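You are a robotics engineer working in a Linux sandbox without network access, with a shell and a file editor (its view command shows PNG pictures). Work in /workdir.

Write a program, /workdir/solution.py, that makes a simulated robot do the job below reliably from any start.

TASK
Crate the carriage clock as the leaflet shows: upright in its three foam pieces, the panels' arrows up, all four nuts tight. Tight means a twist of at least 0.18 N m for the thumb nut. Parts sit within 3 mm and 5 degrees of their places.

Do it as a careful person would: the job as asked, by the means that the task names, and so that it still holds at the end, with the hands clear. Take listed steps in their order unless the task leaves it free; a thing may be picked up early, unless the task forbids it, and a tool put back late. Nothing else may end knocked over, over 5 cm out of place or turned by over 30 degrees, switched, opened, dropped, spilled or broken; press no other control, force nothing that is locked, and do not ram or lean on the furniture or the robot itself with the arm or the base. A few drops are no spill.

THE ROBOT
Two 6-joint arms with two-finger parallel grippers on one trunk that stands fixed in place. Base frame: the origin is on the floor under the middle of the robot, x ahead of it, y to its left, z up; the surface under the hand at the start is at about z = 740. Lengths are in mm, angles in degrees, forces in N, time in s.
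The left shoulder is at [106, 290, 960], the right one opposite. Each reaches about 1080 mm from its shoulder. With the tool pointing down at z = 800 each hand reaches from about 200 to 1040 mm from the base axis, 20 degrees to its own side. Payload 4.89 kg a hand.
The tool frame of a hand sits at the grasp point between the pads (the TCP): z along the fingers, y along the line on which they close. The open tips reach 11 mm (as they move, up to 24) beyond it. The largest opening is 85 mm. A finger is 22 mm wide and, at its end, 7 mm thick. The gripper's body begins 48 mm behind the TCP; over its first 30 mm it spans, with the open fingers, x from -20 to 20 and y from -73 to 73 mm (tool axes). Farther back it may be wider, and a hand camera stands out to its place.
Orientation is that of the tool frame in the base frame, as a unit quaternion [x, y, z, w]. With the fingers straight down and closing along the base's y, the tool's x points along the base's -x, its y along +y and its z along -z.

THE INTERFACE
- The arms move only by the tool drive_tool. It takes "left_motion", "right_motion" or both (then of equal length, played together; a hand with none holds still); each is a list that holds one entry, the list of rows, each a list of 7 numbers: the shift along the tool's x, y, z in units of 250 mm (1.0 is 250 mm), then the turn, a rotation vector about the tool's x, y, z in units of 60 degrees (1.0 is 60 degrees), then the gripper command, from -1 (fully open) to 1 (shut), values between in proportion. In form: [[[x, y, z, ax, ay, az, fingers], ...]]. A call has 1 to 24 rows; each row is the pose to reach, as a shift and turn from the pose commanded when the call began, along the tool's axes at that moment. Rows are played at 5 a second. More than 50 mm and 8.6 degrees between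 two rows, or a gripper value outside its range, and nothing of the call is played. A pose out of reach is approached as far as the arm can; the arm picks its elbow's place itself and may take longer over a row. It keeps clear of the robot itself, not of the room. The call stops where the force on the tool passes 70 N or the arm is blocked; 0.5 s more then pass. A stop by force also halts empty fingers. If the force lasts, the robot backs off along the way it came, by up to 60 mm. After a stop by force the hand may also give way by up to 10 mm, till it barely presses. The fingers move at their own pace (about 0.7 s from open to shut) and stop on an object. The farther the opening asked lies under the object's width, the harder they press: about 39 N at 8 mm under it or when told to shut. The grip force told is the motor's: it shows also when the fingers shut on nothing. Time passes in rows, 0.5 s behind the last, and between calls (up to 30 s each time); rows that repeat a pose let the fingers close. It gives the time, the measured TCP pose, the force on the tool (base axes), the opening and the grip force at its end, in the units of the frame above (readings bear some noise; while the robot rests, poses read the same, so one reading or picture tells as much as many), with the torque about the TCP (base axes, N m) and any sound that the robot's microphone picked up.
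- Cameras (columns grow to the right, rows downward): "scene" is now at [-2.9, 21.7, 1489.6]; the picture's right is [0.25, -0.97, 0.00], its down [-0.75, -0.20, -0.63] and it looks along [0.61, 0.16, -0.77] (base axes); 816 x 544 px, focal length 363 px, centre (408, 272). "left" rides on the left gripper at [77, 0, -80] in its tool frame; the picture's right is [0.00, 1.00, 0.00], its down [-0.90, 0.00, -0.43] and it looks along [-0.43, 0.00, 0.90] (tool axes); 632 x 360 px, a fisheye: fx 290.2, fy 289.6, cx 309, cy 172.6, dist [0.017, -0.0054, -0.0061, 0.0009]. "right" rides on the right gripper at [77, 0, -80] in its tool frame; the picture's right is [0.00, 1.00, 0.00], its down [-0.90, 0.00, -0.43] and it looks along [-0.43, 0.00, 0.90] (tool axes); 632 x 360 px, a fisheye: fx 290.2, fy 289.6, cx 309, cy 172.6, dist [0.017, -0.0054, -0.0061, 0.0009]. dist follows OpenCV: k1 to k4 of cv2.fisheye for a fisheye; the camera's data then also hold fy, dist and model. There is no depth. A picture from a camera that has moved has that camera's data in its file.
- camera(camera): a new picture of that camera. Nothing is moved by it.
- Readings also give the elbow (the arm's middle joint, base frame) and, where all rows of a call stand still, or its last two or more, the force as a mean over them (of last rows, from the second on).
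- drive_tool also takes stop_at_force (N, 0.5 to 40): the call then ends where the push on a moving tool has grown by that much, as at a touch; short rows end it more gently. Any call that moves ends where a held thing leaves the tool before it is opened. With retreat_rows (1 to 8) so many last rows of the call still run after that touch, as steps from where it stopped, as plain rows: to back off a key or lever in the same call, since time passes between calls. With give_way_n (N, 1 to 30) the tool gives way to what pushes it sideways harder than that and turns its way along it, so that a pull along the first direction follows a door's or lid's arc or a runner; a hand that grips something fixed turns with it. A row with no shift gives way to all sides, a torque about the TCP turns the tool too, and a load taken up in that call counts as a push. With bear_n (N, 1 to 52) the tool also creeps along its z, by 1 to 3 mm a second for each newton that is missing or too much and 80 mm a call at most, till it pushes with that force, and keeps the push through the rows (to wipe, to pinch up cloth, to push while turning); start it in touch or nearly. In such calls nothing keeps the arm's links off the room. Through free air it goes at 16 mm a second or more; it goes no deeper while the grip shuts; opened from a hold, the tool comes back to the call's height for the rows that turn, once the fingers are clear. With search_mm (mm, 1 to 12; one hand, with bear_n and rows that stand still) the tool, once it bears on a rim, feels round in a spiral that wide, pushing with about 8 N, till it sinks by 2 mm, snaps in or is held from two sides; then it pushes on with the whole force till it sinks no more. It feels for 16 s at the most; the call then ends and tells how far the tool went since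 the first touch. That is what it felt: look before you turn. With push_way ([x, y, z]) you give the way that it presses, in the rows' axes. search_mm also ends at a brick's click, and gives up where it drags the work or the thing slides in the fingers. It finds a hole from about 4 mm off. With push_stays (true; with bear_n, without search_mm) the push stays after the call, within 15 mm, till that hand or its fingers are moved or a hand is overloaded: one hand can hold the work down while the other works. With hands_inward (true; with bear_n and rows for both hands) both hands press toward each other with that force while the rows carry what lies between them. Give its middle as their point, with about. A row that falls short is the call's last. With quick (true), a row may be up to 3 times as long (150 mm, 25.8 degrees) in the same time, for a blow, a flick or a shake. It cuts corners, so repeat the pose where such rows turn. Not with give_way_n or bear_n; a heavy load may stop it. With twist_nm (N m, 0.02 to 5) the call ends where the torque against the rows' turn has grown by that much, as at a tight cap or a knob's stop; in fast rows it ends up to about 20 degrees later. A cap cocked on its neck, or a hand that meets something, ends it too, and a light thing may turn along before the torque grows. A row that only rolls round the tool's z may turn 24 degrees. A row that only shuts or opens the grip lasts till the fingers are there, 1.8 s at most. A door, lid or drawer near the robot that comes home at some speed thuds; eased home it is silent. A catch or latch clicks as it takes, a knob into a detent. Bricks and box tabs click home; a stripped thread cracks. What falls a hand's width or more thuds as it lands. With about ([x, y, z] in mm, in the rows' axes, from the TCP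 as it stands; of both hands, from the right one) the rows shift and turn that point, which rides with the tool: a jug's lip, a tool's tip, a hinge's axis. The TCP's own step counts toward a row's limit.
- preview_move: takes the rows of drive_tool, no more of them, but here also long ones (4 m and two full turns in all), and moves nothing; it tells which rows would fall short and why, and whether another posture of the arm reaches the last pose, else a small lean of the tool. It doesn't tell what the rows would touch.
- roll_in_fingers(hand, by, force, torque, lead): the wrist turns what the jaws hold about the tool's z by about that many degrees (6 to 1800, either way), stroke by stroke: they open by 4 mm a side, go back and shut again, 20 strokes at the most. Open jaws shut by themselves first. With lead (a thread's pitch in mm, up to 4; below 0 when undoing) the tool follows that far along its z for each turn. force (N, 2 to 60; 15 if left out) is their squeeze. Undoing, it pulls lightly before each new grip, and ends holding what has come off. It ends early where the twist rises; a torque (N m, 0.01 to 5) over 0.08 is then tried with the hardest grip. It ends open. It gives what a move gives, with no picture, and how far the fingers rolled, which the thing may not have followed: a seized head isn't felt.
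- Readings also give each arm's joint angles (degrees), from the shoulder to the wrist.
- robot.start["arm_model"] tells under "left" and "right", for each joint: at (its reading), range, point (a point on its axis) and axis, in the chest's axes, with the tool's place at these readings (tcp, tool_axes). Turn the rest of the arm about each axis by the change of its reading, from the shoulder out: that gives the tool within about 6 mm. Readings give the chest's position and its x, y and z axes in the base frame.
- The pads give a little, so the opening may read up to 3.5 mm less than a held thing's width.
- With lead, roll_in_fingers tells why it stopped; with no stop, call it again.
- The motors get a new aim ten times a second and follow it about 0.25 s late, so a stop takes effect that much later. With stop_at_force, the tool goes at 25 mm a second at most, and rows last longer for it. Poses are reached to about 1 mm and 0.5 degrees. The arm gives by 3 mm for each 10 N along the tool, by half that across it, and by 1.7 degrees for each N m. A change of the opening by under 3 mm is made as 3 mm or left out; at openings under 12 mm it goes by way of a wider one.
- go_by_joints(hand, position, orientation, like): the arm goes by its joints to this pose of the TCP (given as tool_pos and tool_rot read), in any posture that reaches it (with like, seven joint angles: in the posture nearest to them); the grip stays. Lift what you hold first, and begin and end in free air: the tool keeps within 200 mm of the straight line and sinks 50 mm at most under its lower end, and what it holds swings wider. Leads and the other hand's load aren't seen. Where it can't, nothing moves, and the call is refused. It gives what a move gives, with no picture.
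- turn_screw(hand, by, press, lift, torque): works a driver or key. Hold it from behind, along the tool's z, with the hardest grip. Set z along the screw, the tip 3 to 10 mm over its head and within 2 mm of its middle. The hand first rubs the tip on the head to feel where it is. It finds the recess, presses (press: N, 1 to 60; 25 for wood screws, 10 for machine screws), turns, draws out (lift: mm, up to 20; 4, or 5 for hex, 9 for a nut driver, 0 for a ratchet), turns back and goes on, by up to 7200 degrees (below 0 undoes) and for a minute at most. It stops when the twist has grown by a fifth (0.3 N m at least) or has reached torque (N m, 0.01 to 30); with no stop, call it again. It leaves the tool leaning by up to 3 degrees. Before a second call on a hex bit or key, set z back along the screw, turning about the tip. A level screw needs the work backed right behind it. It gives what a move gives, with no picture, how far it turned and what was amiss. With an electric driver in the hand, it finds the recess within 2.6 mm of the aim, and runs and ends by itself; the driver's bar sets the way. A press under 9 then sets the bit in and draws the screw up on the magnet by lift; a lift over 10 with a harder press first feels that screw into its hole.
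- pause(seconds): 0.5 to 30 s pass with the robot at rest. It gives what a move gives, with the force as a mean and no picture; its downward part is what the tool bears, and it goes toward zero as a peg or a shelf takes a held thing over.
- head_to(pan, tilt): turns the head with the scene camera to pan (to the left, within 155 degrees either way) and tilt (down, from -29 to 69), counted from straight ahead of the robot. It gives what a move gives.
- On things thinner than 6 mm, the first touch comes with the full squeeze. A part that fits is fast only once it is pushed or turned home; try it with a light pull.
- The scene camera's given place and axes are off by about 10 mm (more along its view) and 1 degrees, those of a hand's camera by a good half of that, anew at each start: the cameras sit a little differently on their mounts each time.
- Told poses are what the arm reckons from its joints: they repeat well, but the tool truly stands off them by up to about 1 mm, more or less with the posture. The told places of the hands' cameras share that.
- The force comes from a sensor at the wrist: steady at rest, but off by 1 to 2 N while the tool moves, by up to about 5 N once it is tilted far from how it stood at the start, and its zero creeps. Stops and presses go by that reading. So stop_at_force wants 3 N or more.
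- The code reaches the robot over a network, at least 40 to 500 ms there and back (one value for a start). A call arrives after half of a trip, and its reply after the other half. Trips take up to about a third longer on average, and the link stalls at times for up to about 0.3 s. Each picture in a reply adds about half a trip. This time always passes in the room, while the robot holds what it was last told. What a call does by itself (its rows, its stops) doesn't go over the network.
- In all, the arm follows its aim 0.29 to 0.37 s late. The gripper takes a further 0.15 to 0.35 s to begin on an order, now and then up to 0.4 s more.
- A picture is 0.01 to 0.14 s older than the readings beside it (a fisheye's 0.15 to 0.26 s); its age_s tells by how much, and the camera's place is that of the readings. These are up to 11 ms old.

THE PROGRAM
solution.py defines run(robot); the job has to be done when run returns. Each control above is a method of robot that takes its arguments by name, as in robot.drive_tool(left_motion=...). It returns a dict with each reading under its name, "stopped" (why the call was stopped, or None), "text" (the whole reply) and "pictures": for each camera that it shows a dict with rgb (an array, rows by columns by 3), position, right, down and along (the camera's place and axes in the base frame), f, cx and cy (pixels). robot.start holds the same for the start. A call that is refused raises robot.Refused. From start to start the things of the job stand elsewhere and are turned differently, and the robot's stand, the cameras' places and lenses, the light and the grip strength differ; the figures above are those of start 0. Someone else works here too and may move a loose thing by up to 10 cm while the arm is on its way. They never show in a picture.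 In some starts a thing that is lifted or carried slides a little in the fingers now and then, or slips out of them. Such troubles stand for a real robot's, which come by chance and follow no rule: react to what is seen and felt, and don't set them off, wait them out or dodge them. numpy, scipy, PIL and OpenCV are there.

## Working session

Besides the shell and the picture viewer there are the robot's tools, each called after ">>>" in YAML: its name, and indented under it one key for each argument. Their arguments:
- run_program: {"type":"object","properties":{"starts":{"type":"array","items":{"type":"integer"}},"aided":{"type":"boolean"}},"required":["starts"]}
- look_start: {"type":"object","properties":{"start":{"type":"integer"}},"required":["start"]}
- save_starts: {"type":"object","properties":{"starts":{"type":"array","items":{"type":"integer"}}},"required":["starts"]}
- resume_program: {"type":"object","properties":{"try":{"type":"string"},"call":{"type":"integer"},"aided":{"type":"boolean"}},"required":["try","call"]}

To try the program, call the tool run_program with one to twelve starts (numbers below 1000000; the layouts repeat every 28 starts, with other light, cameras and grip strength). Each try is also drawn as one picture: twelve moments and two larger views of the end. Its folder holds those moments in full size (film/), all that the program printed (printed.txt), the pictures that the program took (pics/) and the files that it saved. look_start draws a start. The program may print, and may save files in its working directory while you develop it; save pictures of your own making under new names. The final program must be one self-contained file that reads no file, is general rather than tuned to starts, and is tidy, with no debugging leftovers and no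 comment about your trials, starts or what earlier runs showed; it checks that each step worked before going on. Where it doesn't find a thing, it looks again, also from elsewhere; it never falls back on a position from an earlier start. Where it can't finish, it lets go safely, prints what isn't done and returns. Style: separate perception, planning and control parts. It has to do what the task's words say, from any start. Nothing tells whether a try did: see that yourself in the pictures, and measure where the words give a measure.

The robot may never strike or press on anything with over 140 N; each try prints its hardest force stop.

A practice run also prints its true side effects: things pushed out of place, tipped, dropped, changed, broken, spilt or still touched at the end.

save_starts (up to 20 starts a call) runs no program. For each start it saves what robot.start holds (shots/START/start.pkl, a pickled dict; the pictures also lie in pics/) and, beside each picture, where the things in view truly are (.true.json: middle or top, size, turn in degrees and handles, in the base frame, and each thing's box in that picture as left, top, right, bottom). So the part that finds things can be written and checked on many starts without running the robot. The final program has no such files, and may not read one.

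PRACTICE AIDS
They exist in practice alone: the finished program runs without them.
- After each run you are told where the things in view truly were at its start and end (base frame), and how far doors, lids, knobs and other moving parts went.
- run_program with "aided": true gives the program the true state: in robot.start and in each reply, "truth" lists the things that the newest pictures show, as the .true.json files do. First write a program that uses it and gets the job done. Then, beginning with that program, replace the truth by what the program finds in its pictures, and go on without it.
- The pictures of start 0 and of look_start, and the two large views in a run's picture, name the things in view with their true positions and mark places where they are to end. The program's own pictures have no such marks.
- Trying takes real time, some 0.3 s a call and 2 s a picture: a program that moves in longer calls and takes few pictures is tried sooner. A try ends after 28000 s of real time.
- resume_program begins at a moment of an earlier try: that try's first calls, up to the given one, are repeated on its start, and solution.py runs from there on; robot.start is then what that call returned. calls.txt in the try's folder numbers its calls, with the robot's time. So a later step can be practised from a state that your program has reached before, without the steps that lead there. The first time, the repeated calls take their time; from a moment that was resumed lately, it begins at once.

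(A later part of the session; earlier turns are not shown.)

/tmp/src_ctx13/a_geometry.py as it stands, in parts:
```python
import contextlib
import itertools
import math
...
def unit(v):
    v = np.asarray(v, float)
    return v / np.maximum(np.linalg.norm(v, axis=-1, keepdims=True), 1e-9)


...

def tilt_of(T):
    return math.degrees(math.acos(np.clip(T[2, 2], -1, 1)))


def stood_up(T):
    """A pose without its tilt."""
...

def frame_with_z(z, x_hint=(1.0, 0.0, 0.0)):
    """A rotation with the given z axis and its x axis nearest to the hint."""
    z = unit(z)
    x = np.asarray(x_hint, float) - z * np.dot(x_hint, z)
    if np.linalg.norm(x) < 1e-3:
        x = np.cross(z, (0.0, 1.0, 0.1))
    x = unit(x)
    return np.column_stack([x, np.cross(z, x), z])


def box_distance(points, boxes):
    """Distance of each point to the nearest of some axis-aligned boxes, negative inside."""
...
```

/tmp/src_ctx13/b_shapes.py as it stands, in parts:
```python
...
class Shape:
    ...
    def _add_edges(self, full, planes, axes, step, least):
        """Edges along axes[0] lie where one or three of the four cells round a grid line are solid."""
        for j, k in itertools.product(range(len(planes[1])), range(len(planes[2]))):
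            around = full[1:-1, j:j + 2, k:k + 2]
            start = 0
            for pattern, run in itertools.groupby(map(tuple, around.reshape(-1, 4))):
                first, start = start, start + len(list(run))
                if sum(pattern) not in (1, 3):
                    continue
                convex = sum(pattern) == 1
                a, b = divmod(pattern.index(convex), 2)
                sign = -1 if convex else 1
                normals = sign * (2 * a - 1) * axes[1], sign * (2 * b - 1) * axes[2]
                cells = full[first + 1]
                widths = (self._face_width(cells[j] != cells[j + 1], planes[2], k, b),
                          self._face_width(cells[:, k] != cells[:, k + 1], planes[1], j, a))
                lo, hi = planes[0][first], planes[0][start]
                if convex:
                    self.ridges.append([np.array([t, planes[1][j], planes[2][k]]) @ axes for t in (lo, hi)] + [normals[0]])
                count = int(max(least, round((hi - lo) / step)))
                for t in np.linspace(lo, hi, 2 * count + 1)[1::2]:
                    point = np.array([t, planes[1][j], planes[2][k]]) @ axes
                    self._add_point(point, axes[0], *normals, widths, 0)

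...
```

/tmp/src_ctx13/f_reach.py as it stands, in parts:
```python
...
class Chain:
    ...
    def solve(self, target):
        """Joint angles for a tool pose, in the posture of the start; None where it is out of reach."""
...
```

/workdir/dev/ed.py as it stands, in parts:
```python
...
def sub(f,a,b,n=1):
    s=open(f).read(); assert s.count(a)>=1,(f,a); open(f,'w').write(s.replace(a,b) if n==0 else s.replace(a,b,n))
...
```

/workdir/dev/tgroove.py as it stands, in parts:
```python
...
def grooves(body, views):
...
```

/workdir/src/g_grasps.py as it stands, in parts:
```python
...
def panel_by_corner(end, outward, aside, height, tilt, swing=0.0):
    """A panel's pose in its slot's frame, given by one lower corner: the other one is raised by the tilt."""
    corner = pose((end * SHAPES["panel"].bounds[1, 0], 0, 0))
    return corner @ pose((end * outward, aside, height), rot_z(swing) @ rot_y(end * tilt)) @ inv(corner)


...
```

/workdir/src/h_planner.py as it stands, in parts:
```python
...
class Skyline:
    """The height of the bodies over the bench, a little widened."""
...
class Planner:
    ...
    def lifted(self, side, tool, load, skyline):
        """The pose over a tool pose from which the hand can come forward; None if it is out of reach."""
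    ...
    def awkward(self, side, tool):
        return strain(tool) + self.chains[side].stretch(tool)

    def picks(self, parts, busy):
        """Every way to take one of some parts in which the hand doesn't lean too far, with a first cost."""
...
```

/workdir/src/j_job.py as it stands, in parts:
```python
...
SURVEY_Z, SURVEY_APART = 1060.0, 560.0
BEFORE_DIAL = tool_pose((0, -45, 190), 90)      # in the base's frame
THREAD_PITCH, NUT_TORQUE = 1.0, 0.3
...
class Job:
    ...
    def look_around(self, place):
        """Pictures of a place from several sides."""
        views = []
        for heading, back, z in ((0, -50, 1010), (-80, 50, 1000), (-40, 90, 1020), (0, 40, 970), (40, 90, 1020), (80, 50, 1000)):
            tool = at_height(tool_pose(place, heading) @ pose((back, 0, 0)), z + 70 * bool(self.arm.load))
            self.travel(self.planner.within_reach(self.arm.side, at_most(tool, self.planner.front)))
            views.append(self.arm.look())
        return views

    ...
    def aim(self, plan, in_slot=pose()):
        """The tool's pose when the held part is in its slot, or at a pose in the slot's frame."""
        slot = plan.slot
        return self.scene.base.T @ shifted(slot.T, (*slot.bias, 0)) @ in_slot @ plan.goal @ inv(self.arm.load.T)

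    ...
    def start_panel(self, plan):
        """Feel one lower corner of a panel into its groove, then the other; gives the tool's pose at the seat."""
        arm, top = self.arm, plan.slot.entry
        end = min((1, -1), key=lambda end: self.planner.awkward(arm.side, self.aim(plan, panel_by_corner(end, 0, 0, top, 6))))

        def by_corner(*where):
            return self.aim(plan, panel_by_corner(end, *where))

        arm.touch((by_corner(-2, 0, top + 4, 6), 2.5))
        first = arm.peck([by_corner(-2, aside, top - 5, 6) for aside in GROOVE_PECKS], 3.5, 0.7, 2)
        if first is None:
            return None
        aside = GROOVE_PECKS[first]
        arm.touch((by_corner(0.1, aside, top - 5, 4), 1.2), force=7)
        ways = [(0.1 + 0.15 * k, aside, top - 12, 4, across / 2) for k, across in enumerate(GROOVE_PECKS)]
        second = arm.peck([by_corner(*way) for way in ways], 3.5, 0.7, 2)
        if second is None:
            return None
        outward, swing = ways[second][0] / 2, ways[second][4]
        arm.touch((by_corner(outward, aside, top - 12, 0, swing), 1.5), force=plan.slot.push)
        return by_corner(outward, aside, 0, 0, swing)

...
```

```bash
cd /workdir && cat src/h_planner.py
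```

```text
from g_grasps import *


# ======================================================================
# Planning: which hand takes which part, and along what route
# ======================================================================

HOVERS = (95.0, 42.0)       # how far behind a grasp the hand stops to look
HEADROOM = 15.0
MOST_LEAN = 62.0


class Skyline:
    """The height of the bodies over the bench, a little widened."""

    def __init__(self, bodies, widen=20):
        self.heights = np.full((130, 200), TABLE_Z)
        for body in bodies:
            corners, covered = body.corners, np.zeros(self.heights.shape, np.uint8)
            cv2.fillConvexPoly(covered, cv2.convexHull(np.int32(self._cells(corners)[::-1]).T.copy()), 1)
            self.heights = np.maximum(self.heights, covered * corners[:, 2].max())
        self.heights = ndimage.maximum_filter(self.heights, 2 * (widen // 10) + 1)

    def _cells(self, points):
        return tuple(np.clip(np.rint(points[..., k] / 10).astype(int) + first, 0, size - 1)
                     for k, first, size in ((0, 0, 130), (1, 100, 200)))

    def rise(self, points, floor=TABLE_Z):
        """By how much points have to rise to be over everything."""
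        return float((np.maximum(self.heights[self._cells(points)], floor) - points[..., 2]).max())


@dataclass(eq=False)
class Plan:
    """One hand takes a part and puts it into its slot, or, with no slot, upright on the bench."""
    side: str
    part: Body
    grasp: Grasp
    goal: np.ndarray = None     # the part's pose at the end, in the frame of the slot or the base frame
    slot: Slot = None
    opening_in: int = 0
    opening_out: int = 0

    @property
    def pick(self):
        return self.part.world @ self.grasp.T


def at_height(tool, z):
    return shifted(tool, UP * (z - tool[2, 3]))


def at_most(tool, x):
    return shifted(tool, (min(0.0, x - tool[0, 3]), 0, 0))


def righted(tool, share):
    """A tool pose with only a share of its lean."""
    return tool_pose(tool[:3, 3], heading_of(tool), share * lean_of(tool))


def strain(tool):
    """How awkward a tool pose is: best is straight down, with the camera on the robot's side."""
    lean = math.degrees(math.acos(np.clip(-tool[2, 2], -1, 1)))
    return math.inf if lean > MOST_LEAN else (lean / 25) ** 2 + (heading_of(tool) / 90) ** 2


def over_bench(tool, opening):
    return apply(tool, hand_shape(opening).hull)[:, 2].min() > TABLE_Z + 0.5


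def can_hold(kind, T, grasp):
    """Whether a hand can be at a part on the bench with its fingers level, and without leaning too far."""
    tool = T @ grasp.T
    return abs(tool[2, 1]) < 0.1 and math.isfinite(strain(tool)) and over_bench(tool, HOLDS[kind].openings[0])


@lru_cache(maxsize=None)
def standing_grasps(kind):
    """The grasps that lean half way, and so can take a lying part and stand it up."""
    return [grasp for grasp in grasps(kind) if 40 <= abs(grasp.lean) <= 50
            and any(can_hold(kind, rest, grasp) for rest in resting_poses(kind, lying=False))]


def cheapest(options, judge, limit=math.inf):
    """Of (cost, option) pairs, the one whose cost is least once the judge has added to it."""
    best, chosen = limit, None
    for cost, option in sorted(options, key=lambda pair: pair[0]):
        if cost >= best:
            break
        total = cost + judge(option)
        if total < best:
            best, chosen = total, option
    return best, chosen


class Planner:
    """Chooses grasps and routes for the scene as it is known."""

    def __init__(self, scene, chains):
        self.scene, self.chains = scene, chains
        self.failed_picks = []
        self._stations = {}

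    @property
    def front(self):
        """Behind this x stand leaflets and other tall things: a hand goes there only straight ahead."""
        return self.scene.base.T[0, 3] if self.scene.base else 550.0

    @staticmethod
    def side_for(place, busy):
        """The arm that looks at a place: the one at work, unless that has to reach far across."""
        return busy if busy and abs(place[1]) < 200 else "left" if place[1] > 0 else "right"

    def within_reach(self, side, tool):
        """A tool pose, drawn toward the arm's own side of the bench until the arm reaches it."""
        chain = self.chains[side]
        way = unit((chain.home - tool[:3, 3]) * (1, 1, 0))
        for distance in range(0, 500, 20):
            if chain.solve(shifted(tool, way * distance)) is not None:
                return shifted(tool, way * distance)
        return None

    @staticmethod
    def clear_height(skyline, tools, load, floor=TABLE_Z):
        """The height of the TCP at which the hand and its load pass over everything in some poses."""
        points = hand_shape(60).points[::5]
        if load:
            points = np.vstack([points, apply(load.T, load.shape.points[::4]), apply(load.T, load.shape.hull)])
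        return skyline.rise(place_all(np.array([at_height(tool, 0) for tool in tools]), points), floor) + HEADROOM

    def lifted(self, side, tool, load, skyline):
        """The pose over a tool pose from which the hand can come forward; None if it is out of reach."""
        way = leg(tool, at_most(tool, self.front), 0, 20)
        for floor in (TABLE_Z + 110, TABLE_Z):
            over = at_height(tool, max(tool[2, 3], self.clear_height(skyline, way, load, floor)))
            if self.chains[side].solve(over) is not None:
                return over
        return None

    def way_out(self, part):
        """The shift that takes a part beside the crate from under its edge; none if it can rise straight up."""
        base, crate = self.scene.base, [self.scene.base] + self.scene.packed()
        if np.abs(apply(inv(base.T), part.centre)[:2]).max() > base.shape.bounds[1, 0]:
            for shift in np.outer(range(0, 60, 10), unit((part.centre - base.centre) * (1, 1, 0)) + 0.1 * UP):
                if all(clearance(part.shape, shifted(part.world, shift + UP * height), crate, 2.0) > 1
                       for height in range(20, 180, 10)):
                    return shift
        return np.zeros(3)

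    def route(self, side, start, goal, load):
        """Waypoints from one tool pose to another: up, forward, across, back and down."""
        chain, skyline = self.chains[side], Skyline(self.scene.bodies)
        if np.linalg.norm((goal - start)[:2, 3]) < 12 and gap(start, goal)[1] < 6:
            return [at_height(goal if goal[2, 3] < start[2, 3] else start, max(start[2, 3], goal[2, 3])), goal]
        first, last = (self.lifted(side, tool, load, skyline) for tool in (start, goal))
        first, last = start if first is None else first, goal if last is None else last
        routes = []
        for inset, share in itertools.product(range(0, 200, 40), (1, 0.5, 0)):
            a, b = (at_most(righted(tool, share), self.front - inset) for tool in (first, last))
            across = leg(a, b, chain.turn_between(a, b), 20)
            if share < 1:
                across += leg(first, a, 0, 20) + leg(b, last, 0, 20)
            z = self.clear_height(skyline, across, load, TABLE_Z + 110)
            a, b = at_height(a, max(z, a[2, 3])), at_height(b, max(z, b[2, 3]))
            rise, sink = (at_height(tool, over[2, 3]) if share < 1 or tool[0, 3] <= self.front - inset else tool
                          for tool, over in ((first, a), (last, b)))
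            points = [start]
            for point in (rise, a, b, sink, goal):
                if max(gap(points[-1], point)) > 0.5:
                    points.append(point)
            routes.append((chain.misses(points), points[1:] or [goal]))
            if not routes[-1][0]:
                break
        return min(routes, key=lambda route: route[0])[1]

    def station(self, side, part, grasp, tools):
        """What it costs to have the hand at a grasp and on the way there, and the opening to have."""
        key = side, part, np.round(tools[0], 2).tobytes()
        if key not in self._stations:
            others, load = self.scene.without(part), Body(part.kind, inv(grasp.T), True)
            cost, opening = self.cramp(tools, HOLDS[part.kind], others)
            if math.isfinite(cost):
                cost += self.stretch(side, tools, load, others)
            if math.isfinite(cost):
                cost += self.snag(tools[0], HOLDS[part.kind], others)
            self._stations[key] = cost, opening
        return self._stations[key]

    @staticmethod
    def cramp(tools, hold, others):
        """The cost of too little room for the open hand, and the opening at which it is least."""
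        best = (math.inf, 0)
        for opening in hold.openings:
            hand = hand_shape(opening)
            if not over_bench(tools[0], opening):
                continue
            room = clearance(hand, tools[0], others, 6.0 if hold.soft else min(6.0, (opening - hold.width) / 2))
            if room > -2:
                room = min(clearance(hand, tool, others, room) for tool in tools[1:])
                best = min(best, (0.1 * (6 - room) ** 2 + 8 * max(0.0, 1 - room), opening), key=lambda b: b[0])
            if room >= 4:
                break
        return best

    @staticmethod
    def snag(tool, hold, others):
        """The cost of what the shut fingers may catch on, at a grasp and straight over it."""
        room = 3.0
        for height in (0, 12, 28, 50, 80):
            room = clearance(hand_shape(hold.width), shifted(tool, UP * height), others, room)
            if room < -0.5:
                return math.inf
        return (3 - room) ** 2

    def burden(self, part):
        """The cost of what lies on a part."""
        room = min(clearance(part.shape, shifted(part.world, UP * height), self.scene.without(part), -1.0)
                   for height in (10, 25, 50))
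        return 3 * (-1 - room)

    def stretch(self, side, tools, load, others):
        """Infinite where the arm can't get to a grasp and away with the load; else the cost of clutter there."""
        chain = self.chains[side]
        joints = chain.solve(tools[0])
        if joints is None or chain.solve(tools[-2]) is None or self.lifted(side, tools[0], load, Skyline(others)) is None:
            return math.inf
        wrist = chain.wrist_points(joints)
        if Skyline(others, 50).rise(wrist) > -WRIST_RADIUS:
            return math.inf
        clutter = self.scene.clutter[np.linalg.norm(self.scene.clutter - tools[0][:3, 3], axis=1) < 400]
        near_hand = box_distance(apply(inv(tools[0]), clutter), hand_shape(40).solids) < 12
        near_wrist = cKDTree(wrist).query(clutter)[0] < WRIST_RADIUS + 10
        return min((near_hand | near_wrist).sum() / 25, 6.0)

    def judge_pick(self, plan):
        tools = [backed(plan.pick, distance) for distance in (0, 15, 28, *HOVERS[::-1])]
        cost, plan.opening_in = self.station(plan.side, plan.part, plan.grasp, tools + [shifted(tools[-1], UP * 45)])
        alike = [np.abs(tools[0] - pick)[:3] < (0.3, 0.3, 0.3, 10) for pick in self.failed_picks]
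        return cost + 6 * sum(test.all() for test in alike)

    def judge_place(self, plan):
        frame = shifted(self.scene.base.T @ plan.slot.T, UP * plan.slot.release) if plan.slot else pose()
        place = frame @ plan.goal @ plan.grasp.T
        tools = [shifted(place, UP * height) for height in (0, 15, 40, 60)]
        cost, plan.opening_out = self.station(plan.side, plan.part, plan.grasp, tools)
        return cost

    def awkward(self, side, tool):
        return strain(tool) + self.chains[side].stretch(tool)

    def picks(self, parts, busy):
        """Every way to take one of some parts in which the hand doesn't lean too far, with a first cost."""
        self._stations = {}
        burdens = {part: self.burden(part) for part in parts}
        for side, part in itertools.product(self.chains, parts):
            for grasp in grasps(part.kind):
                cost = grasp.cost + self.awkward(side, part.world @ grasp.T) + 0.7 * (side != busy)
                cost += burdens[part] - min(burdens.values())
                if math.isfinite(cost):
                    yield cost, Plan(side, part, grasp)

    def straight_in(self, parts, slot, busy):
        """The best way to take one of some parts and put it into a slot, and its cost."""
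        options, target = [], self.scene.base.T @ slot.T
        for cost, plan in self.picks(parts, busy):
            if abs(plan.grasp.lean) <= (0 if slot.kind == "nut" else 30) and plan.grasp.plain:
                for turn in symmetries(slot.kind):
                    more = abs(plan.grasp.lean) / 4 + 1.5 * self.awkward(plan.side, target @ turn @ plan.grasp.T)
                    options.append((cost + more, replace(plan, goal=turn, slot=slot)))

        def judge(plan):
            cost = self.judge_pick(plan)
            return cost + self.judge_place(plan) if math.isfinite(cost) else cost

        return cheapest(options, judge)

    def free_spots(self, part, count=14):
        """Places for a part on the bench, with room round them and in easy reach of both arms, with their costs."""
        half = part.shape.bounds[1, :2]
        radius = np.linalg.norm(half)
        spots = self.scene.bare_spots(radius + 12)
        room = np.min([box_distance(apply(inv(body.world), spots), body.shape.bounds[None])
                       for body in self.scene.without(part)], 0)
        costs = np.linalg.norm((spots[:, :2] - (540, 0)) / (150, 250), axis=1) + 100 / np.clip(room - radius, 6, 70)
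        costs += np.maximum(spots[:, 0] - self.front - 40, 0) / 4
        costs[room < half.min() + 12] = np.inf
        chosen = []
        for k in np.argsort(costs)[:np.isfinite(costs).sum()]:
            if len(chosen) < count and all(np.linalg.norm(spots[k] - spots[j]) > 35 for j in chosen):
                chosen.append(k)
        return [(costs[k], spots[k]) for k in chosen]

    def judge_regrasp(self, plan):
        """The cost, beyond the usual, of taking a part that was laid on its side so that it can be stood up."""
        laid = Body(plan.part.kind, plan.goal)
        options = [(self.awkward(plan.side, plan.goal @ grasp.T), Plan(plan.side, laid, grasp))
                   for grasp in standing_grasps(laid.kind) if can_hold(laid.kind, plan.goal, grasp)]
        return max(0.0, cheapest(options, self.judge_pick)[0] - 6)

    def put_down(self, plan, spots, lying):
        """The best place to leave a part that is taken as planned, and its cost."""
        options = []
        for rest in resting_poses(plan.part.kind, lying):
            if can_hold(plan.part.kind, rest, plan.grasp):
                for (cost, spot), yaw in itertools.product(spots, range(0, 360, 30)):
                    goal = flat_pose(*spot[:2], 0, yaw) @ rest
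                    cost += self.awkward(plan.side, goal @ plan.grasp.T)
                    options.append((cost, replace(plan, goal=goal, slot=None)))

        def judge(option):
            if clearance(plan.part.shape, option.goal, self.scene.without(plan.part)) <= 10:
                return math.inf
            return self.judge_place(option) + (self.judge_regrasp(option) if lying else 0)

        return cheapest(options, judge)

    def onto_bench(self, parts, busy, lying):
        """The best way to take one of some parts and leave it on the bench, and its cost."""
        whole, spots = {}, {part: self.free_spots(part) for part in parts}
        parts = [part for part in parts if spots[part]]

        def least_to_come(plan):
            return ((abs(plan.grasp.lean) - 90 * lying) / 25) ** 2 + spots[plan.part][0][0]

        def judge(plan):
            cost = self.judge_pick(plan)
            if math.isfinite(cost):
                more, whole[plan] = self.put_down(plan, spots[plan.part], lying)
                cost += more - least_to_come(plan)
            return cost

        cost, plan = cheapest([(cost + least_to_come(plan), plan) for cost, plan in self.picks(parts, busy)], judge)
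        return cost + 16 * lying, whole.get(plan)

    def by_way_of_bench(self, parts, busy):
        """The best way to stand one of some parts on the bench, or else to lay it there anew, and its cost."""
        ways = [self.onto_bench(parts, busy, lying=False)]
        if ways[0][0] > 24:
            ways.append(self.onto_bench(parts, busy, lying=True))
        return min(ways, key=lambda way: way[0])

    def next_move(self, parts, slot, busy):
        """A plan that brings one of some parts into a slot, or nearer to it; None if there is none."""
        upright = 0.55 if slot.kind == "panel" else 0.96
        cost, plan = self.straight_in([part for part in parts if abs(part.world[2, 2]) > upright], slot, busy)
        if cost > 20 and slot.kind != "panel":
            other_cost, other = self.by_way_of_bench(parts, busy)
            if other_cost + 10 < cost:
                cost, plan = other_cost, other
        self.cost = cost  # dev
        return plan

    def in_place(self, part, busy):
        """The best way to take hold of a packed part, a post beside the panels in its grooves; None if there is none."""
        options = []
        for (cost, plan), aside in itertools.product(self.picks([part], busy), (-17, 17) if part.kind == "post" else (0,)):
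            if plan.grasp.plain and abs(plan.grasp.lean) <= 30:
                T = shifted(plan.grasp.T, aside * np.cross(plan.grasp.T[:3, 1], UP))
                options.append((cost, replace(plan, grasp=replace(plan.grasp, T=T))))
        return cheapest(options, self.judge_pick)[1]

    def in_the_way(self):
        """The loose parts that lie in or on the base."""
        inside = Body("room", self.scene.base.T, shape=Shape([block(166, 166, DECK_Z - 4, ROD_TOP_Z)]))
        return [part for part in self.scene.bodies if part.kind in HOLDS and not part.sits_on
                and clearance(part.shape, part.T, [inside]) < 3]
```

```bash
cd /workdir && cp -r src /tmp/src_ctx14 && cat > /tmp/e1.py <<'EOF'
from ed import *
A='/workdir/src/a_geometry.py'; B='/workdir/src/b_shapes.py'; C='/workdir/src/c_camera.py'
sub(A,'import contextlib\nimport itertools','''"""Crates the carriage clock as the leaflet shows.

Perception matches the edges of each part's shape with the pictures of the hand cameras and keeps
a scene of what is where. Planning chooses the hand, the grasp and a route over everything.
Control packs one part after the other, checks each step, and after a setback looks again and retries.
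"""
import contextlib
import itertools''')
sub(A,'''def tilt_of(T):
    return math.degrees(math.acos(np.clip(T[2, 2], -1, 1)))


''','')
sub(A,'''def frame_with_z(z, x_hint=(1.0, 0.0, 0.0)):
    """A rotation with the given z axis and its x axis nearest to the hint."""
    z = unit(z)
    x = np.asarray(x_hint, float) - z * np.dot(x_hint, z)
    if np.linalg.norm(x) < 1e-3:
        x = np.cross(z, (0.0, 1.0, 0.1))
    x = unit(x)
    return np.column_stack([x, np.cross(z, x), z])


''','')
sub(B,'''                    self.ridges.append([np.array([t, planes[1][j], planes[2][k]]) @ axes for t in (lo, hi)] + [normals[0]])
''','''                    ends = [np.array([t, planes[1][j], planes[2][k]]) @ axes for t in (lo, hi)]
                    self.ridges.append(ends + [normals[0]])
''')
sub(H,'''        if joints is None or chain.solve(tools[-2]) is None or self.lifted(side, tools[0], load, Skyline(others)) is None:
            return math.inf
''','''        if joints is None or chain.solve(tools[-2]) is None:
            return math.inf
        if self.lifted(side, tools[0], load, Skyline(others)) is None:
            return math.inf
''')
sub(H,'''        """The best way to take hold of a packed part, a post beside the panels in its grooves; None if there is none."""
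        options = []
        for (cost, plan), aside in itertools.product(self.picks([part], busy), (-17, 17) if part.kind == "post" else (0,)):
''','''        """The best way, or None, to take hold of a packed part; of a post, beside the panels in its grooves."""
        options, asides = [], (-17, 17) if part.kind == "post" else (0,)
        for (cost, plan), aside in itertools.product(self.picks([part], busy), asides):
''')
sub(J,'''        for heading, back, z in ((0, -50, 1010), (-80, 50, 1000), (-40, 90, 1020), (0, 40, 970), (40, 90, 1020), (80, 50, 1000)):
''','''        for heading, back, z in VIEWPOINTS:
''')
sub(J,'''BEFORE_DIAL =''','''VIEWPOINTS = ((0, -50, 1010), (-80, 50, 1000), (-40, 90, 1020),      # heading, way back and z of the tool
              (0, 40, 970), (40, 90, 1020), (80, 50, 1000))
BEFORE_DIAL =''')
sub(J,'''        end = min((1, -1), key=lambda end: self.planner.awkward(arm.side, self.aim(plan, panel_by_corner(end, 0, 0, top, 6))))
''','''        tilted = {end: self.aim(plan, panel_by_corner(end, 0, 0, top, 6)) for end in (1, -1)}
        end = min(tilted, key=lambda end: self.planner.awkward(arm.side, tilted[end]))
''')
EOF
dev/py /tmp/e1.py; cat src/c_camera.py
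```

```text
from b_shapes import *


# ======================================================================
# Perception: hand cameras and the fitting of shapes to their pictures
# ======================================================================

NOMINAL_MOUNT = pose((77.0, 0.0, -80.0), rot_z(90) @ rot_x(-25.55))

# Ranges of log red/green and log blue/green, both counted from the bench mat's, and of log brightness.
COLOURS = {
    "mat": ((-0.06, 0.06), (-0.06, 0.06), (4.2, 6.0)),
    "plywood": ((0.05, 0.55), (-0.65, -0.13), (3.0, 6.0)),
    "pine": ((0.20, 0.75), (-0.95, -0.33), (2.9, 6.0)),
    "mahogany": ((0.22, 0.65), (-0.52, -0.06), (3.4, 5.3)),
    "brass": ((-0.02, 0.60), (-1.70, -0.45), (3.0, 6.0)),
    "pink": ((0.16, 0.55), (0.00, 0.26), (4.3, 6.0)),
    "white": ((-0.01, 0.22), (-0.10, 0.12), (4.3, 6.0)),
    "paper": ((-0.05, 0.30), (-0.30, 0.12), (4.2, 6.0)),
    "black": ((-0.10, 0.20), (-0.08, 0.20), (2.4, 4.5)),
    "red": ((0.58, 3.00), (-0.40, 0.35), (2.8, 6.0)),
}
GLARE = 238


class Lens:
    """Projection of a pinhole or fisheye camera, from the data of one of its pictures."""

    def __init__(self, picture):
        self.focal = np.array([picture["f"], picture.get("fy", picture["f"])], float)
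        self.middle = np.array([picture["cx"], picture["cy"]], float)
        self.fisheye = picture.get("model") == "fisheye"
        self.dist = np.resize(np.append(picture.get("dist", []), np.zeros(4)), 4)
        self.size = np.array(picture["rgb"].shape[1::-1])

    def _radius(self, angle):
        if not self.fisheye:
            return np.tan(np.minimum(angle, 1.5))
        k, t = self.dist.tolist(), angle * angle
        return angle * (1 + t * (k[0] + t * (k[1] + t * (k[2] + t * k[3]))))

    def project(self, local):
        r = np.hypot(local[..., 0], local[..., 1]) + 1e-6
        scale = self._radius(np.minimum(np.arctan2(r, local[..., 2]), 1.5)) / r
        return local[..., :2] * scale[..., None] * self.focal.astype(local.dtype) + self.middle.astype(local.dtype)

    def rays(self, pixels):
        d = (np.asarray(pixels, float) - self.middle) / self.focal
        r = np.linalg.norm(d, axis=-1, keepdims=True) + 1e-9
        angles = np.linspace(0, 1.45, 400)
        angle = np.interp(r, self._radius(angles), angles)
        return np.concatenate([d / r * np.sin(angle), np.cos(angle)], -1)

    def covers(self, pixels, margin=4):
        inside = ((pixels > margin) & (pixels < self.size - 1 - margin)).all(-1)
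        return inside & (np.linalg.norm((pixels - self.middle) / self.focal, axis=-1) < 1.04)


class Mount:
    """Where a camera truly sits on its hand, and the tint in which it shows the bench mat."""

    def __init__(self):
        self.T = NOMINAL_MOUNT.copy()
        self.tint = np.zeros(3)


class View:
    """One picture of a hand camera, with the pose and opening of that hand."""

    def __init__(self, picture, mount, tool, opening):
        self.rgb = np.ascontiguousarray(picture["rgb"][..., :3], np.uint8)
        self.lens = Lens(picture)
        self.mount = mount
        self.opening = opening
        self._masks = {}
        left, _, right = np.linalg.svd(np.column_stack([picture[k] for k in ("right", "down", "along")]))
        self.tool = pose(tool[:3, 3], left @ right @ NOMINAL_MOUNT[:3, :3].T)

    @property
    def camera(self):
        return self.tool @ self.mount.T

    @cached_property
    def finger_boxes(self):
        boxes = hand_shape(round(self.opening)).boxes
        return boxes[boxes[:, 1, 2] > -80]

    @cached_property
    def tints(self):
        logs = np.log(cv2.GaussianBlur(self.rgb, (3, 3), 0).astype(np.float32) + 12)
        return np.dstack([logs[..., 0] - logs[..., 1], logs[..., 2] - logs[..., 1], logs.mean(2)])

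    def mask(self, colour):
        if colour not in self._masks:
            low, high = np.transpose(COLOURS[colour]) + self.mount.tint
            self._masks[colour] = cv2.inRange(self.tints, low, high) > 0
        return self._masks[colour]

    @cached_property
    def edge_maps(self):
        """For eight directions: how near each pixel is to a colour edge of that direction (0 to 255)."""
        smooth = cv2.GaussianBlur(np.sqrt(self.rgb.astype(np.float32) + 20) * 24, (0, 0), 1.0)
        dx, dy = cv2.Sobel(smooth, cv2.CV_32F, 1, 0), cv2.Sobel(smooth, cv2.CV_32F, 0, 1)
        xx, yy, xy = (dx * dx).sum(2), (dy * dy).sum(2), (dx * dy).sum(2)
        across, strength = 0.5 * np.arctan2(2 * xy, xx - yy), np.sqrt(np.hypot(xx - yy, 2 * xy))
        edges = cv2.Canny(*[(strength * f(across)).astype(np.int16) for f in (np.cos, np.sin)], 25, 50, L2gradient=True)
        maps = []
        for k in range(8):
            along = (edges > 0) & (np.abs(wrap(np.degrees(across) + 90 - 22.5 * k, 180)) < 20)
            distance = cv2.distanceTransform((~along).astype(np.uint8), cv2.DIST_L2, 3)
            maps.append((255 / (1 + (distance / 2.0) ** 2)).astype(np.uint8))
        return np.array(maps)

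    @cached_property
    def clear(self):
        """Mask of the pixels that are neither outside the lens's circle nor covered by the fingers."""
        width, height = self.lens.size
        pixels = grid_points(np.arange(0, height, 4) + 1.5, np.arange(0, width, 4) + 1.5)[:, ::-1]
        eye = self.mount.T[:3, 3]
        far = eye + 250 * self.lens.rays(pixels) @ self.mount.T[:3, :3].T
        free = self.lens.covers(pixels, 2) & ~rays_blocked(far, eye, grown(self.finger_boxes, 1.0))
        return np.kron(free.reshape(-(-height // 4), -1), np.ones((4, 4), bool))[:height, :width]

    def project(self, points):
        camera = self.camera.astype(points.dtype)
        return self.lens.project((points - camera[:3, 3]) @ camera[:3, :3])

    def cells(self, pixels):
        """Row and column indices of pixel positions; those beyond the picture fall on its rim."""
        return tuple(np.clip(np.rint(pixels[..., k]).astype(int), 0, self.lens.size[k] - 1) for k in (1, 0))

    def colour_at(self, points, colour):
        """Which points are shown in a colour, and which could be: glare on metal tells nothing."""
        cells = self.cells(self.project(points))
        has, telling = self.mask(colour)[cells], self.clear[cells]
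        if colour == "brass":
            telling &= has | (self.rgb[(*cells, 0)] < GLARE)
        return has & telling, telling

    def edge_nearness(self, pixels, along):
        direction = np.rint(np.arctan2(along[..., 1], along[..., 0]) * (8 / np.pi)).astype(int) % 8
        return self.edge_maps[(direction, *self.cells(pixels))] / np.float32(255)

    def hits_plane(self, pixels, z):
        camera = self.camera
        rays = self.lens.rays(pixels) @ camera[:3, :3].T
        return camera[:3, 3] + rays * ((z - camera[2, 3]) / np.minimum(rays[..., 2:], -1e-3))


def sample(image, pixels):
    """Bilinear look-up of an image at an array of pixel positions."""
    flat = np.asarray(pixels, np.float32).reshape(-1, 2)
    padded = np.resize(flat, (max(1, -(-len(flat) // 1024)), 1024, 2))
    values = cv2.remap(image, padded, None, cv2.INTER_LINEAR, borderMode=cv2.BORDER_REPLICATE)
    return values.reshape(-1, *image.shape[2:])[:len(flat)].reshape(*pixels.shape[:-1], *image.shape[2:])


def rays_blocked(starts, eye, boxes, skip=1.5):
    """Which of the lines from the starts to the eye pass through any of the boxes."""
    way = (eye - starts).astype(np.float32)
    length = np.linalg.norm(way, axis=1, keepdims=True)
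    slope = length / np.where(np.abs(way) < 1e-4, 1e-4, way)
    starts, boxes = starts.astype(np.float32), boxes.astype(np.float32)
    near, far = np.float32(skip), length
    for k in range(3):
        a = (boxes[:, 0, k] - starts[:, k, None]) * slope[:, k, None]
        b = (boxes[:, 1, k] - starts[:, k, None]) * slope[:, k, None]
        near, far = np.maximum(near, np.minimum(a, b)), np.minimum(far, np.maximum(a, b))
    return (near < far).any(1)


def hidden(points, view, bodies, fingers=None):
    """Which points the view cannot see for the bodies and, if a margin is given for them, its own fingers."""
    eye = view.camera[:3, 3]
    blocked = np.zeros(len(points), bool)
    if not len(points):
        return blocked
    middle = points.mean(0)
    way, reach = middle - eye, np.linalg.norm(points - middle, axis=1).max()
    screens = [] if fingers is None else [(view.tool, grown(view.finger_boxes, fingers))]
    for body in bodies:
        T = body.pose_in(view)
        offset = apply(T, body.shape.centre) - eye
        along = np.clip(offset @ way / (way @ way), 0, 1)
        if np.linalg.norm(offset - along * way) < body.shape.radius + reach * along + 5:
            screens.append((T, body.shape.screens))
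    for T, boxes in screens:
        back = inv(T)
        blocked |= rays_blocked(apply(back, points), apply(back, eye), boxes)
    return blocked


def visible_edges(body, view, others, spacing=2.5):
    """Edge points of a body that a view shows well: indices, places, pixels and pixel normals."""
    shape, T, eye = body.shape, body.pose_in(view), view.camera[:3, 3]
    sight = apply(inv(T), eye) - shape.points
    distance = np.linalg.norm(sight, axis=1)
    sight /= distance[:, None]
    scale = view.lens.focal[0] / distance
    facing = np.einsum("nij,nj->ni", shape.normals, sight)
    thin = (facing.min(1) > 0) & ((facing * shape.face_widths).min(1) * scale < 3.0)
    across = np.cross(shape.tangents, sight)
    usable = ((facing.max(1) > 0.03) | (shape.bulge != 0)) & ~thin & (np.linalg.norm(across, axis=1) > 0.25)
    index = np.flatnonzero(usable)
    index = index[::max(1, int(spacing / (3.0 * scale.mean())))]
    local = shape.points[index] + shape.bulge[index, None] * unit(across[index])
    points = apply(T, local)
    pixels = view.project(points)
    keep = view.lens.covers(pixels)
    probes = apply(T, local + 0.4 * shape.normals[index].sum(1))[keep]
    screens = [body] + [other for other in others if other is not body]
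    keep[keep] = ~hidden(probes, view, screens, {"fingers": None, "panel": 1.0 - 1.3 * body.on_hand}.get(body.kind, 1.0))
    index, points, pixels = index[keep], points[keep], pixels[keep]
    along = unit(view.project(points + 0.5 * shape.tangents[index] @ T[:3, :3].T) - pixels)
    return index, points, pixels, along[:, ::-1] * (-1, 1)


def find_steps(view, pixels, normals, reach):
    """The three best colour steps across each edge point: offsets (pixels) and strengths."""
    offsets = np.arange(-reach - 2, reach + 2.1, 0.5)
    lines = pixels[:, None] + offsets[:, None] * normals[:, None]
    along = (normals[:, ::-1] * (-1, 1))[:, None]
    strips = [sample(view.rgb, lines + t * along).astype(np.float32) for t in (-1.3, 0.0, 1.3)]
    profile = (strips[0] + strips[1] + strips[2]) / 3
    slope = np.linalg.norm(ndimage.gaussian_filter1d(profile, 1.3, axis=1, order=1), axis=2) * 2
    sideways = np.linalg.norm(ndimage.gaussian_filter1d(strips[2] - strips[0], 1.3, axis=1), axis=2) / 2.6
    before, middle, after = slope[:, 2:-4], slope[:, 3:-3], slope[:, 4:-2]
    strength = (middle - 1.2 * sideways[:, 3:-3]) / np.sqrt((profile[:, 3:-3].mean(2) + 25) / 150)
    strength = np.where((middle > before) & (middle >= after), np.maximum(strength, 0), 0)
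    fine = offsets[3:-3] + 0.25 * (after - before) / np.maximum(2 * middle - before - after, 1e-3)
    best = np.argsort(-strength * np.exp(-0.5 * (offsets[3:-3] / (reach + 1)) ** 2), axis=1)[:, :3]
    return np.take_along_axis(fine, best, 1), np.take_along_axis(strength, best, 1)


def step_weight(strength):
    return strength ** 2 / (strength ** 2 + 6.0 ** 2)


@dataclass
class EdgeMatch:
    """Colour steps found near the edges of one body in one view."""
    body: Body
    view: View
    index: np.ndarray
    points: np.ndarray
    gradient: np.ndarray     # pixels across the edge for each mm that its point moves
    offsets: np.ndarray
    strengths: np.ndarray

    def agreement(self, tolerance=1.0):
        return (step_weight(self.strengths) * np.exp(-0.5 * (self.offsets / tolerance) ** 2)).max(1)


def match_edges(body, view, others, reach):
    index, points, pixels, normals = visible_edges(body, view, others)
    if len(index) < 3:
        return None
    moved = view.project(points[:, None] + 0.1 * np.eye(3))
    gradient = np.einsum("nkj,nj->nk", moved - pixels[:, None], normals) / 0.1
    return EdgeMatch(body, view, index, points, gradient, *find_steps(view, pixels, normals, reach))


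def twist_pose(twist):
    return pose(twist[:3], spin(twist[3:]))


def twist_between(A, B):
    D = inv(A) @ B
    return np.concatenate([D[:3, 3], rotvec_of(D)])


def twist_rows(T, points, gradient):
    """How pixel offsets change with a small shift (mm) and turn (degrees) of the frame T."""
    local = gradient @ T[:3, :3]
    return np.hstack([local, np.radians(np.cross(apply(inv(T), points), local))])


# How far a pose is expected to lie from its first guess: x, y, z (mm), then turns (degrees).
RESTING = (30, 30, 0.5, 0.05, 0.05, 20)
FREE = (20, 20, 20, 20, 20, 20)
MOUNT_SPREAD = (5, 5, 5, 1, 1, 1)
ARM_SPREAD = (0.25, 0.25, 0.25, 0.03, 0.03, 0.03)


def fit(free, views, others=(), fixed=(), reaches=(8, 5, 3, 2), arm_spread=None):
    """Move bodies and mounts until the bodies' edges lie on colour steps in the views.

    free maps each body or mount to its expected spread (or covariance). Fixed bodies are matched but stay;
    the others only hide things. With arm_spread each view's pose may give a little, too.
    Sets each body's support: the share of its visible edges that the pictures confirm.
    """
    free = dict(free)
    bodies = [b for b in free if isinstance(b, Body)] + list(fixed)
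    screens = bodies + [b for b in others if b not in bodies]
    if arm_spread is not None:
        free.update({view: arm_spread for view in views})
    name = {item: "tool" if isinstance(item, View) else "T" for item in free}
    guess = {item: getattr(item, name[item]).copy() for item in free}
    column = {item: 6 * k for k, item in enumerate(free)}
    stiffness = block_diag(*[np.linalg.inv(np.diag(np.square(s, dtype=float)) if np.ndim(s) == 1 else s)
                             for s in free.values()])

    def matches_at(reach):
        pairs = [(b, v) for v in views for b in bodies if b.only_in in (None, v)]
        return [m for m in (match_edges(b, v, screens, reach) for b, v in pairs) if m]

    for reach in reaches:
        terms = []
        for m in matches_at(reach):
            frames = [(m.body, m.body.pose_in(m.view), 1), (m.view.mount, m.view.camera, -1)]
            if not m.body.on_hand:
                frames.append((m.view, m.view.tool, -1))
            if m.body.sits_on:
                frames.append((m.body.sits_on, m.body.sits_on.T, 1))
            frames = [f for f in frames if f[0] in free]
            if frames:
                terms.append((m, np.concatenate([column[item] + np.arange(6) for item, _, _ in frames]),
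                              np.hstack([sign * twist_rows(T, m.points, m.gradient) for _, T, sign in frames])))
        away = np.concatenate([twist_between(guess[item], getattr(item, name[item])) for item in free])
        step = np.zeros(len(away))
        for scale in np.geomspace(0.7 * reach, max(0.6, 0.2 * reach), 4):
            H, b = stiffness.copy(), -stiffness @ away
            for m, columns, J in terms:
                misfit = (m.offsets - (J @ step[columns])[:, None]) / scale
                weights = step_weight(m.strengths) * np.exp(-0.5 * misfit ** 2)
                pick = np.arange(len(J)), weights.argmax(1)
                weighted = J.T * weights[pick]
                H[np.ix_(columns, columns)] += weighted @ J
                b[columns] += weighted @ m.offsets[pick]
            step = np.linalg.solve(H, b)
        for item, k in column.items():
            setattr(item, name[item], getattr(item, name[item]) @ twist_pose(step[k:k + 6]))

    matches = matches_at(2)
    for body in bodies:
        votes = np.concatenate([m.agreement() for m in matches if m.body is body] + [np.zeros(5)])
        body.support = float(votes.mean())
    return matches


@lru_cache(maxsize=64)
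def sight_table(shape):
    """For each sample of a shape's edges, and each way from it to a cell of a cube: does the shape leave it free?"""
    pick = shape.samples[:400]
    probes = np.repeat(shape.points[pick] + 0.4 * shape.normals[pick].sum(1), 9 ** 3, axis=0)
    ways = np.tile(grid_points(*[np.arange(-4, 5)] * 3), (len(pick), 1))
    return ~rays_blocked(probes, probes + 100 * ways, shape.screens).reshape(len(pick), 9, 9, 9)


def edge_votes(shape, candidates, view, count=48, mask=None):
    """For a stack of poses: summed edge nearness of the edge points that a view would show, and their number."""
    pick = shape.samples[:count]
    local = (inv(view.camera) @ candidates).astype(np.float32)
    turn = local[:, :3, :3].transpose(0, 2, 1)
    points = shape.points[pick].astype(np.float32) @ turn + local[:, None, :3, 3]
    sights = -points @ local[:, :3, :3]
    cells = np.rint(4 * sights / np.abs(sights).max(-1, keepdims=True)).astype(int) + 4
    seen = sight_table(shape)[(np.arange(len(pick)), *np.moveaxis(cells, -1, 0))]
    seen &= np.maximum(*[np.einsum("npk,pk->np", sights, shape.normals[pick, side]) for side in range(2)]) > 0
    pixels = view.lens.project(points)
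    along = view.lens.project(points + shape.tangents[pick].astype(np.float32) @ turn) - pixels
    seen &= (view.clear if mask is None else mask)[view.cells(pixels)]
    return (view.edge_nearness(pixels, along) * seen).sum(1), seen.sum(1)


def colour_share(points, views, colour):
    """For each set of points in a stack: how often the views show them in a colour, of the times they can."""
    hits, seen = 0, 1e-3
    for view in views:
        has, telling = view.colour_at(points.astype(np.float32), colour)
        hits, seen = hits + has.sum(-1), seen + telling.sum(-1)
    return hits / seen


def calibrate_tint(views):
    """The commonest light tint under the cameras is the bench mat's."""
    tints = []
    for view in views:
        spots = grid_points(np.arange(480, 680, 8.0), view.camera[1, 3] + np.arange(-250, 250, 8.0), [TABLE_Z])
        cells = view.cells(view.project(spots))
        tints.append(view.tints[cells][view.clear[cells]])
    tints = np.vstack(tints)
    levels = np.arange(-0.3, 0.2, 0.01)
    counts = ndimage.gaussian_filter(np.histogram2d(*tints[tints[:, 2] > 4.4, :2].T, levels)[0], 2)
    views[0].mount.tint[:2] = levels[list(np.unravel_index(counts.argmax(), counts.shape))] + 0.005


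def calibrate_on_fingers(views):
    """Set the mount of one hand's camera so that the finger pads fall on their pictures."""
    mount = views[0].mount
    pads = [Body("fingers", pose(), True, pad_shape(view.opening), only_in=view) for view in views]
    shifts = grid_points(np.arange(-12, 12.1, 1.5), np.arange(-12, 12.1, 1.5), np.arange(-18, 18.1, 2))
    shifts = shifts @ mount.T[:3, :3].T
    votes = sum(edge_votes(pad.shape, view.tool @ poses(-shifts, np.eye(3)), view, 80, np.ones_like(view.clear))[0]
                for pad, view in zip(pads, views))
    mount.T = shifted(mount.T, shifts[votes.argmax()])
    fit({mount: MOUNT_SPREAD}, views, fixed=pads, reaches=(6, 4, 3, 2))
    for view in views:
        del view.clear
    return pads
```

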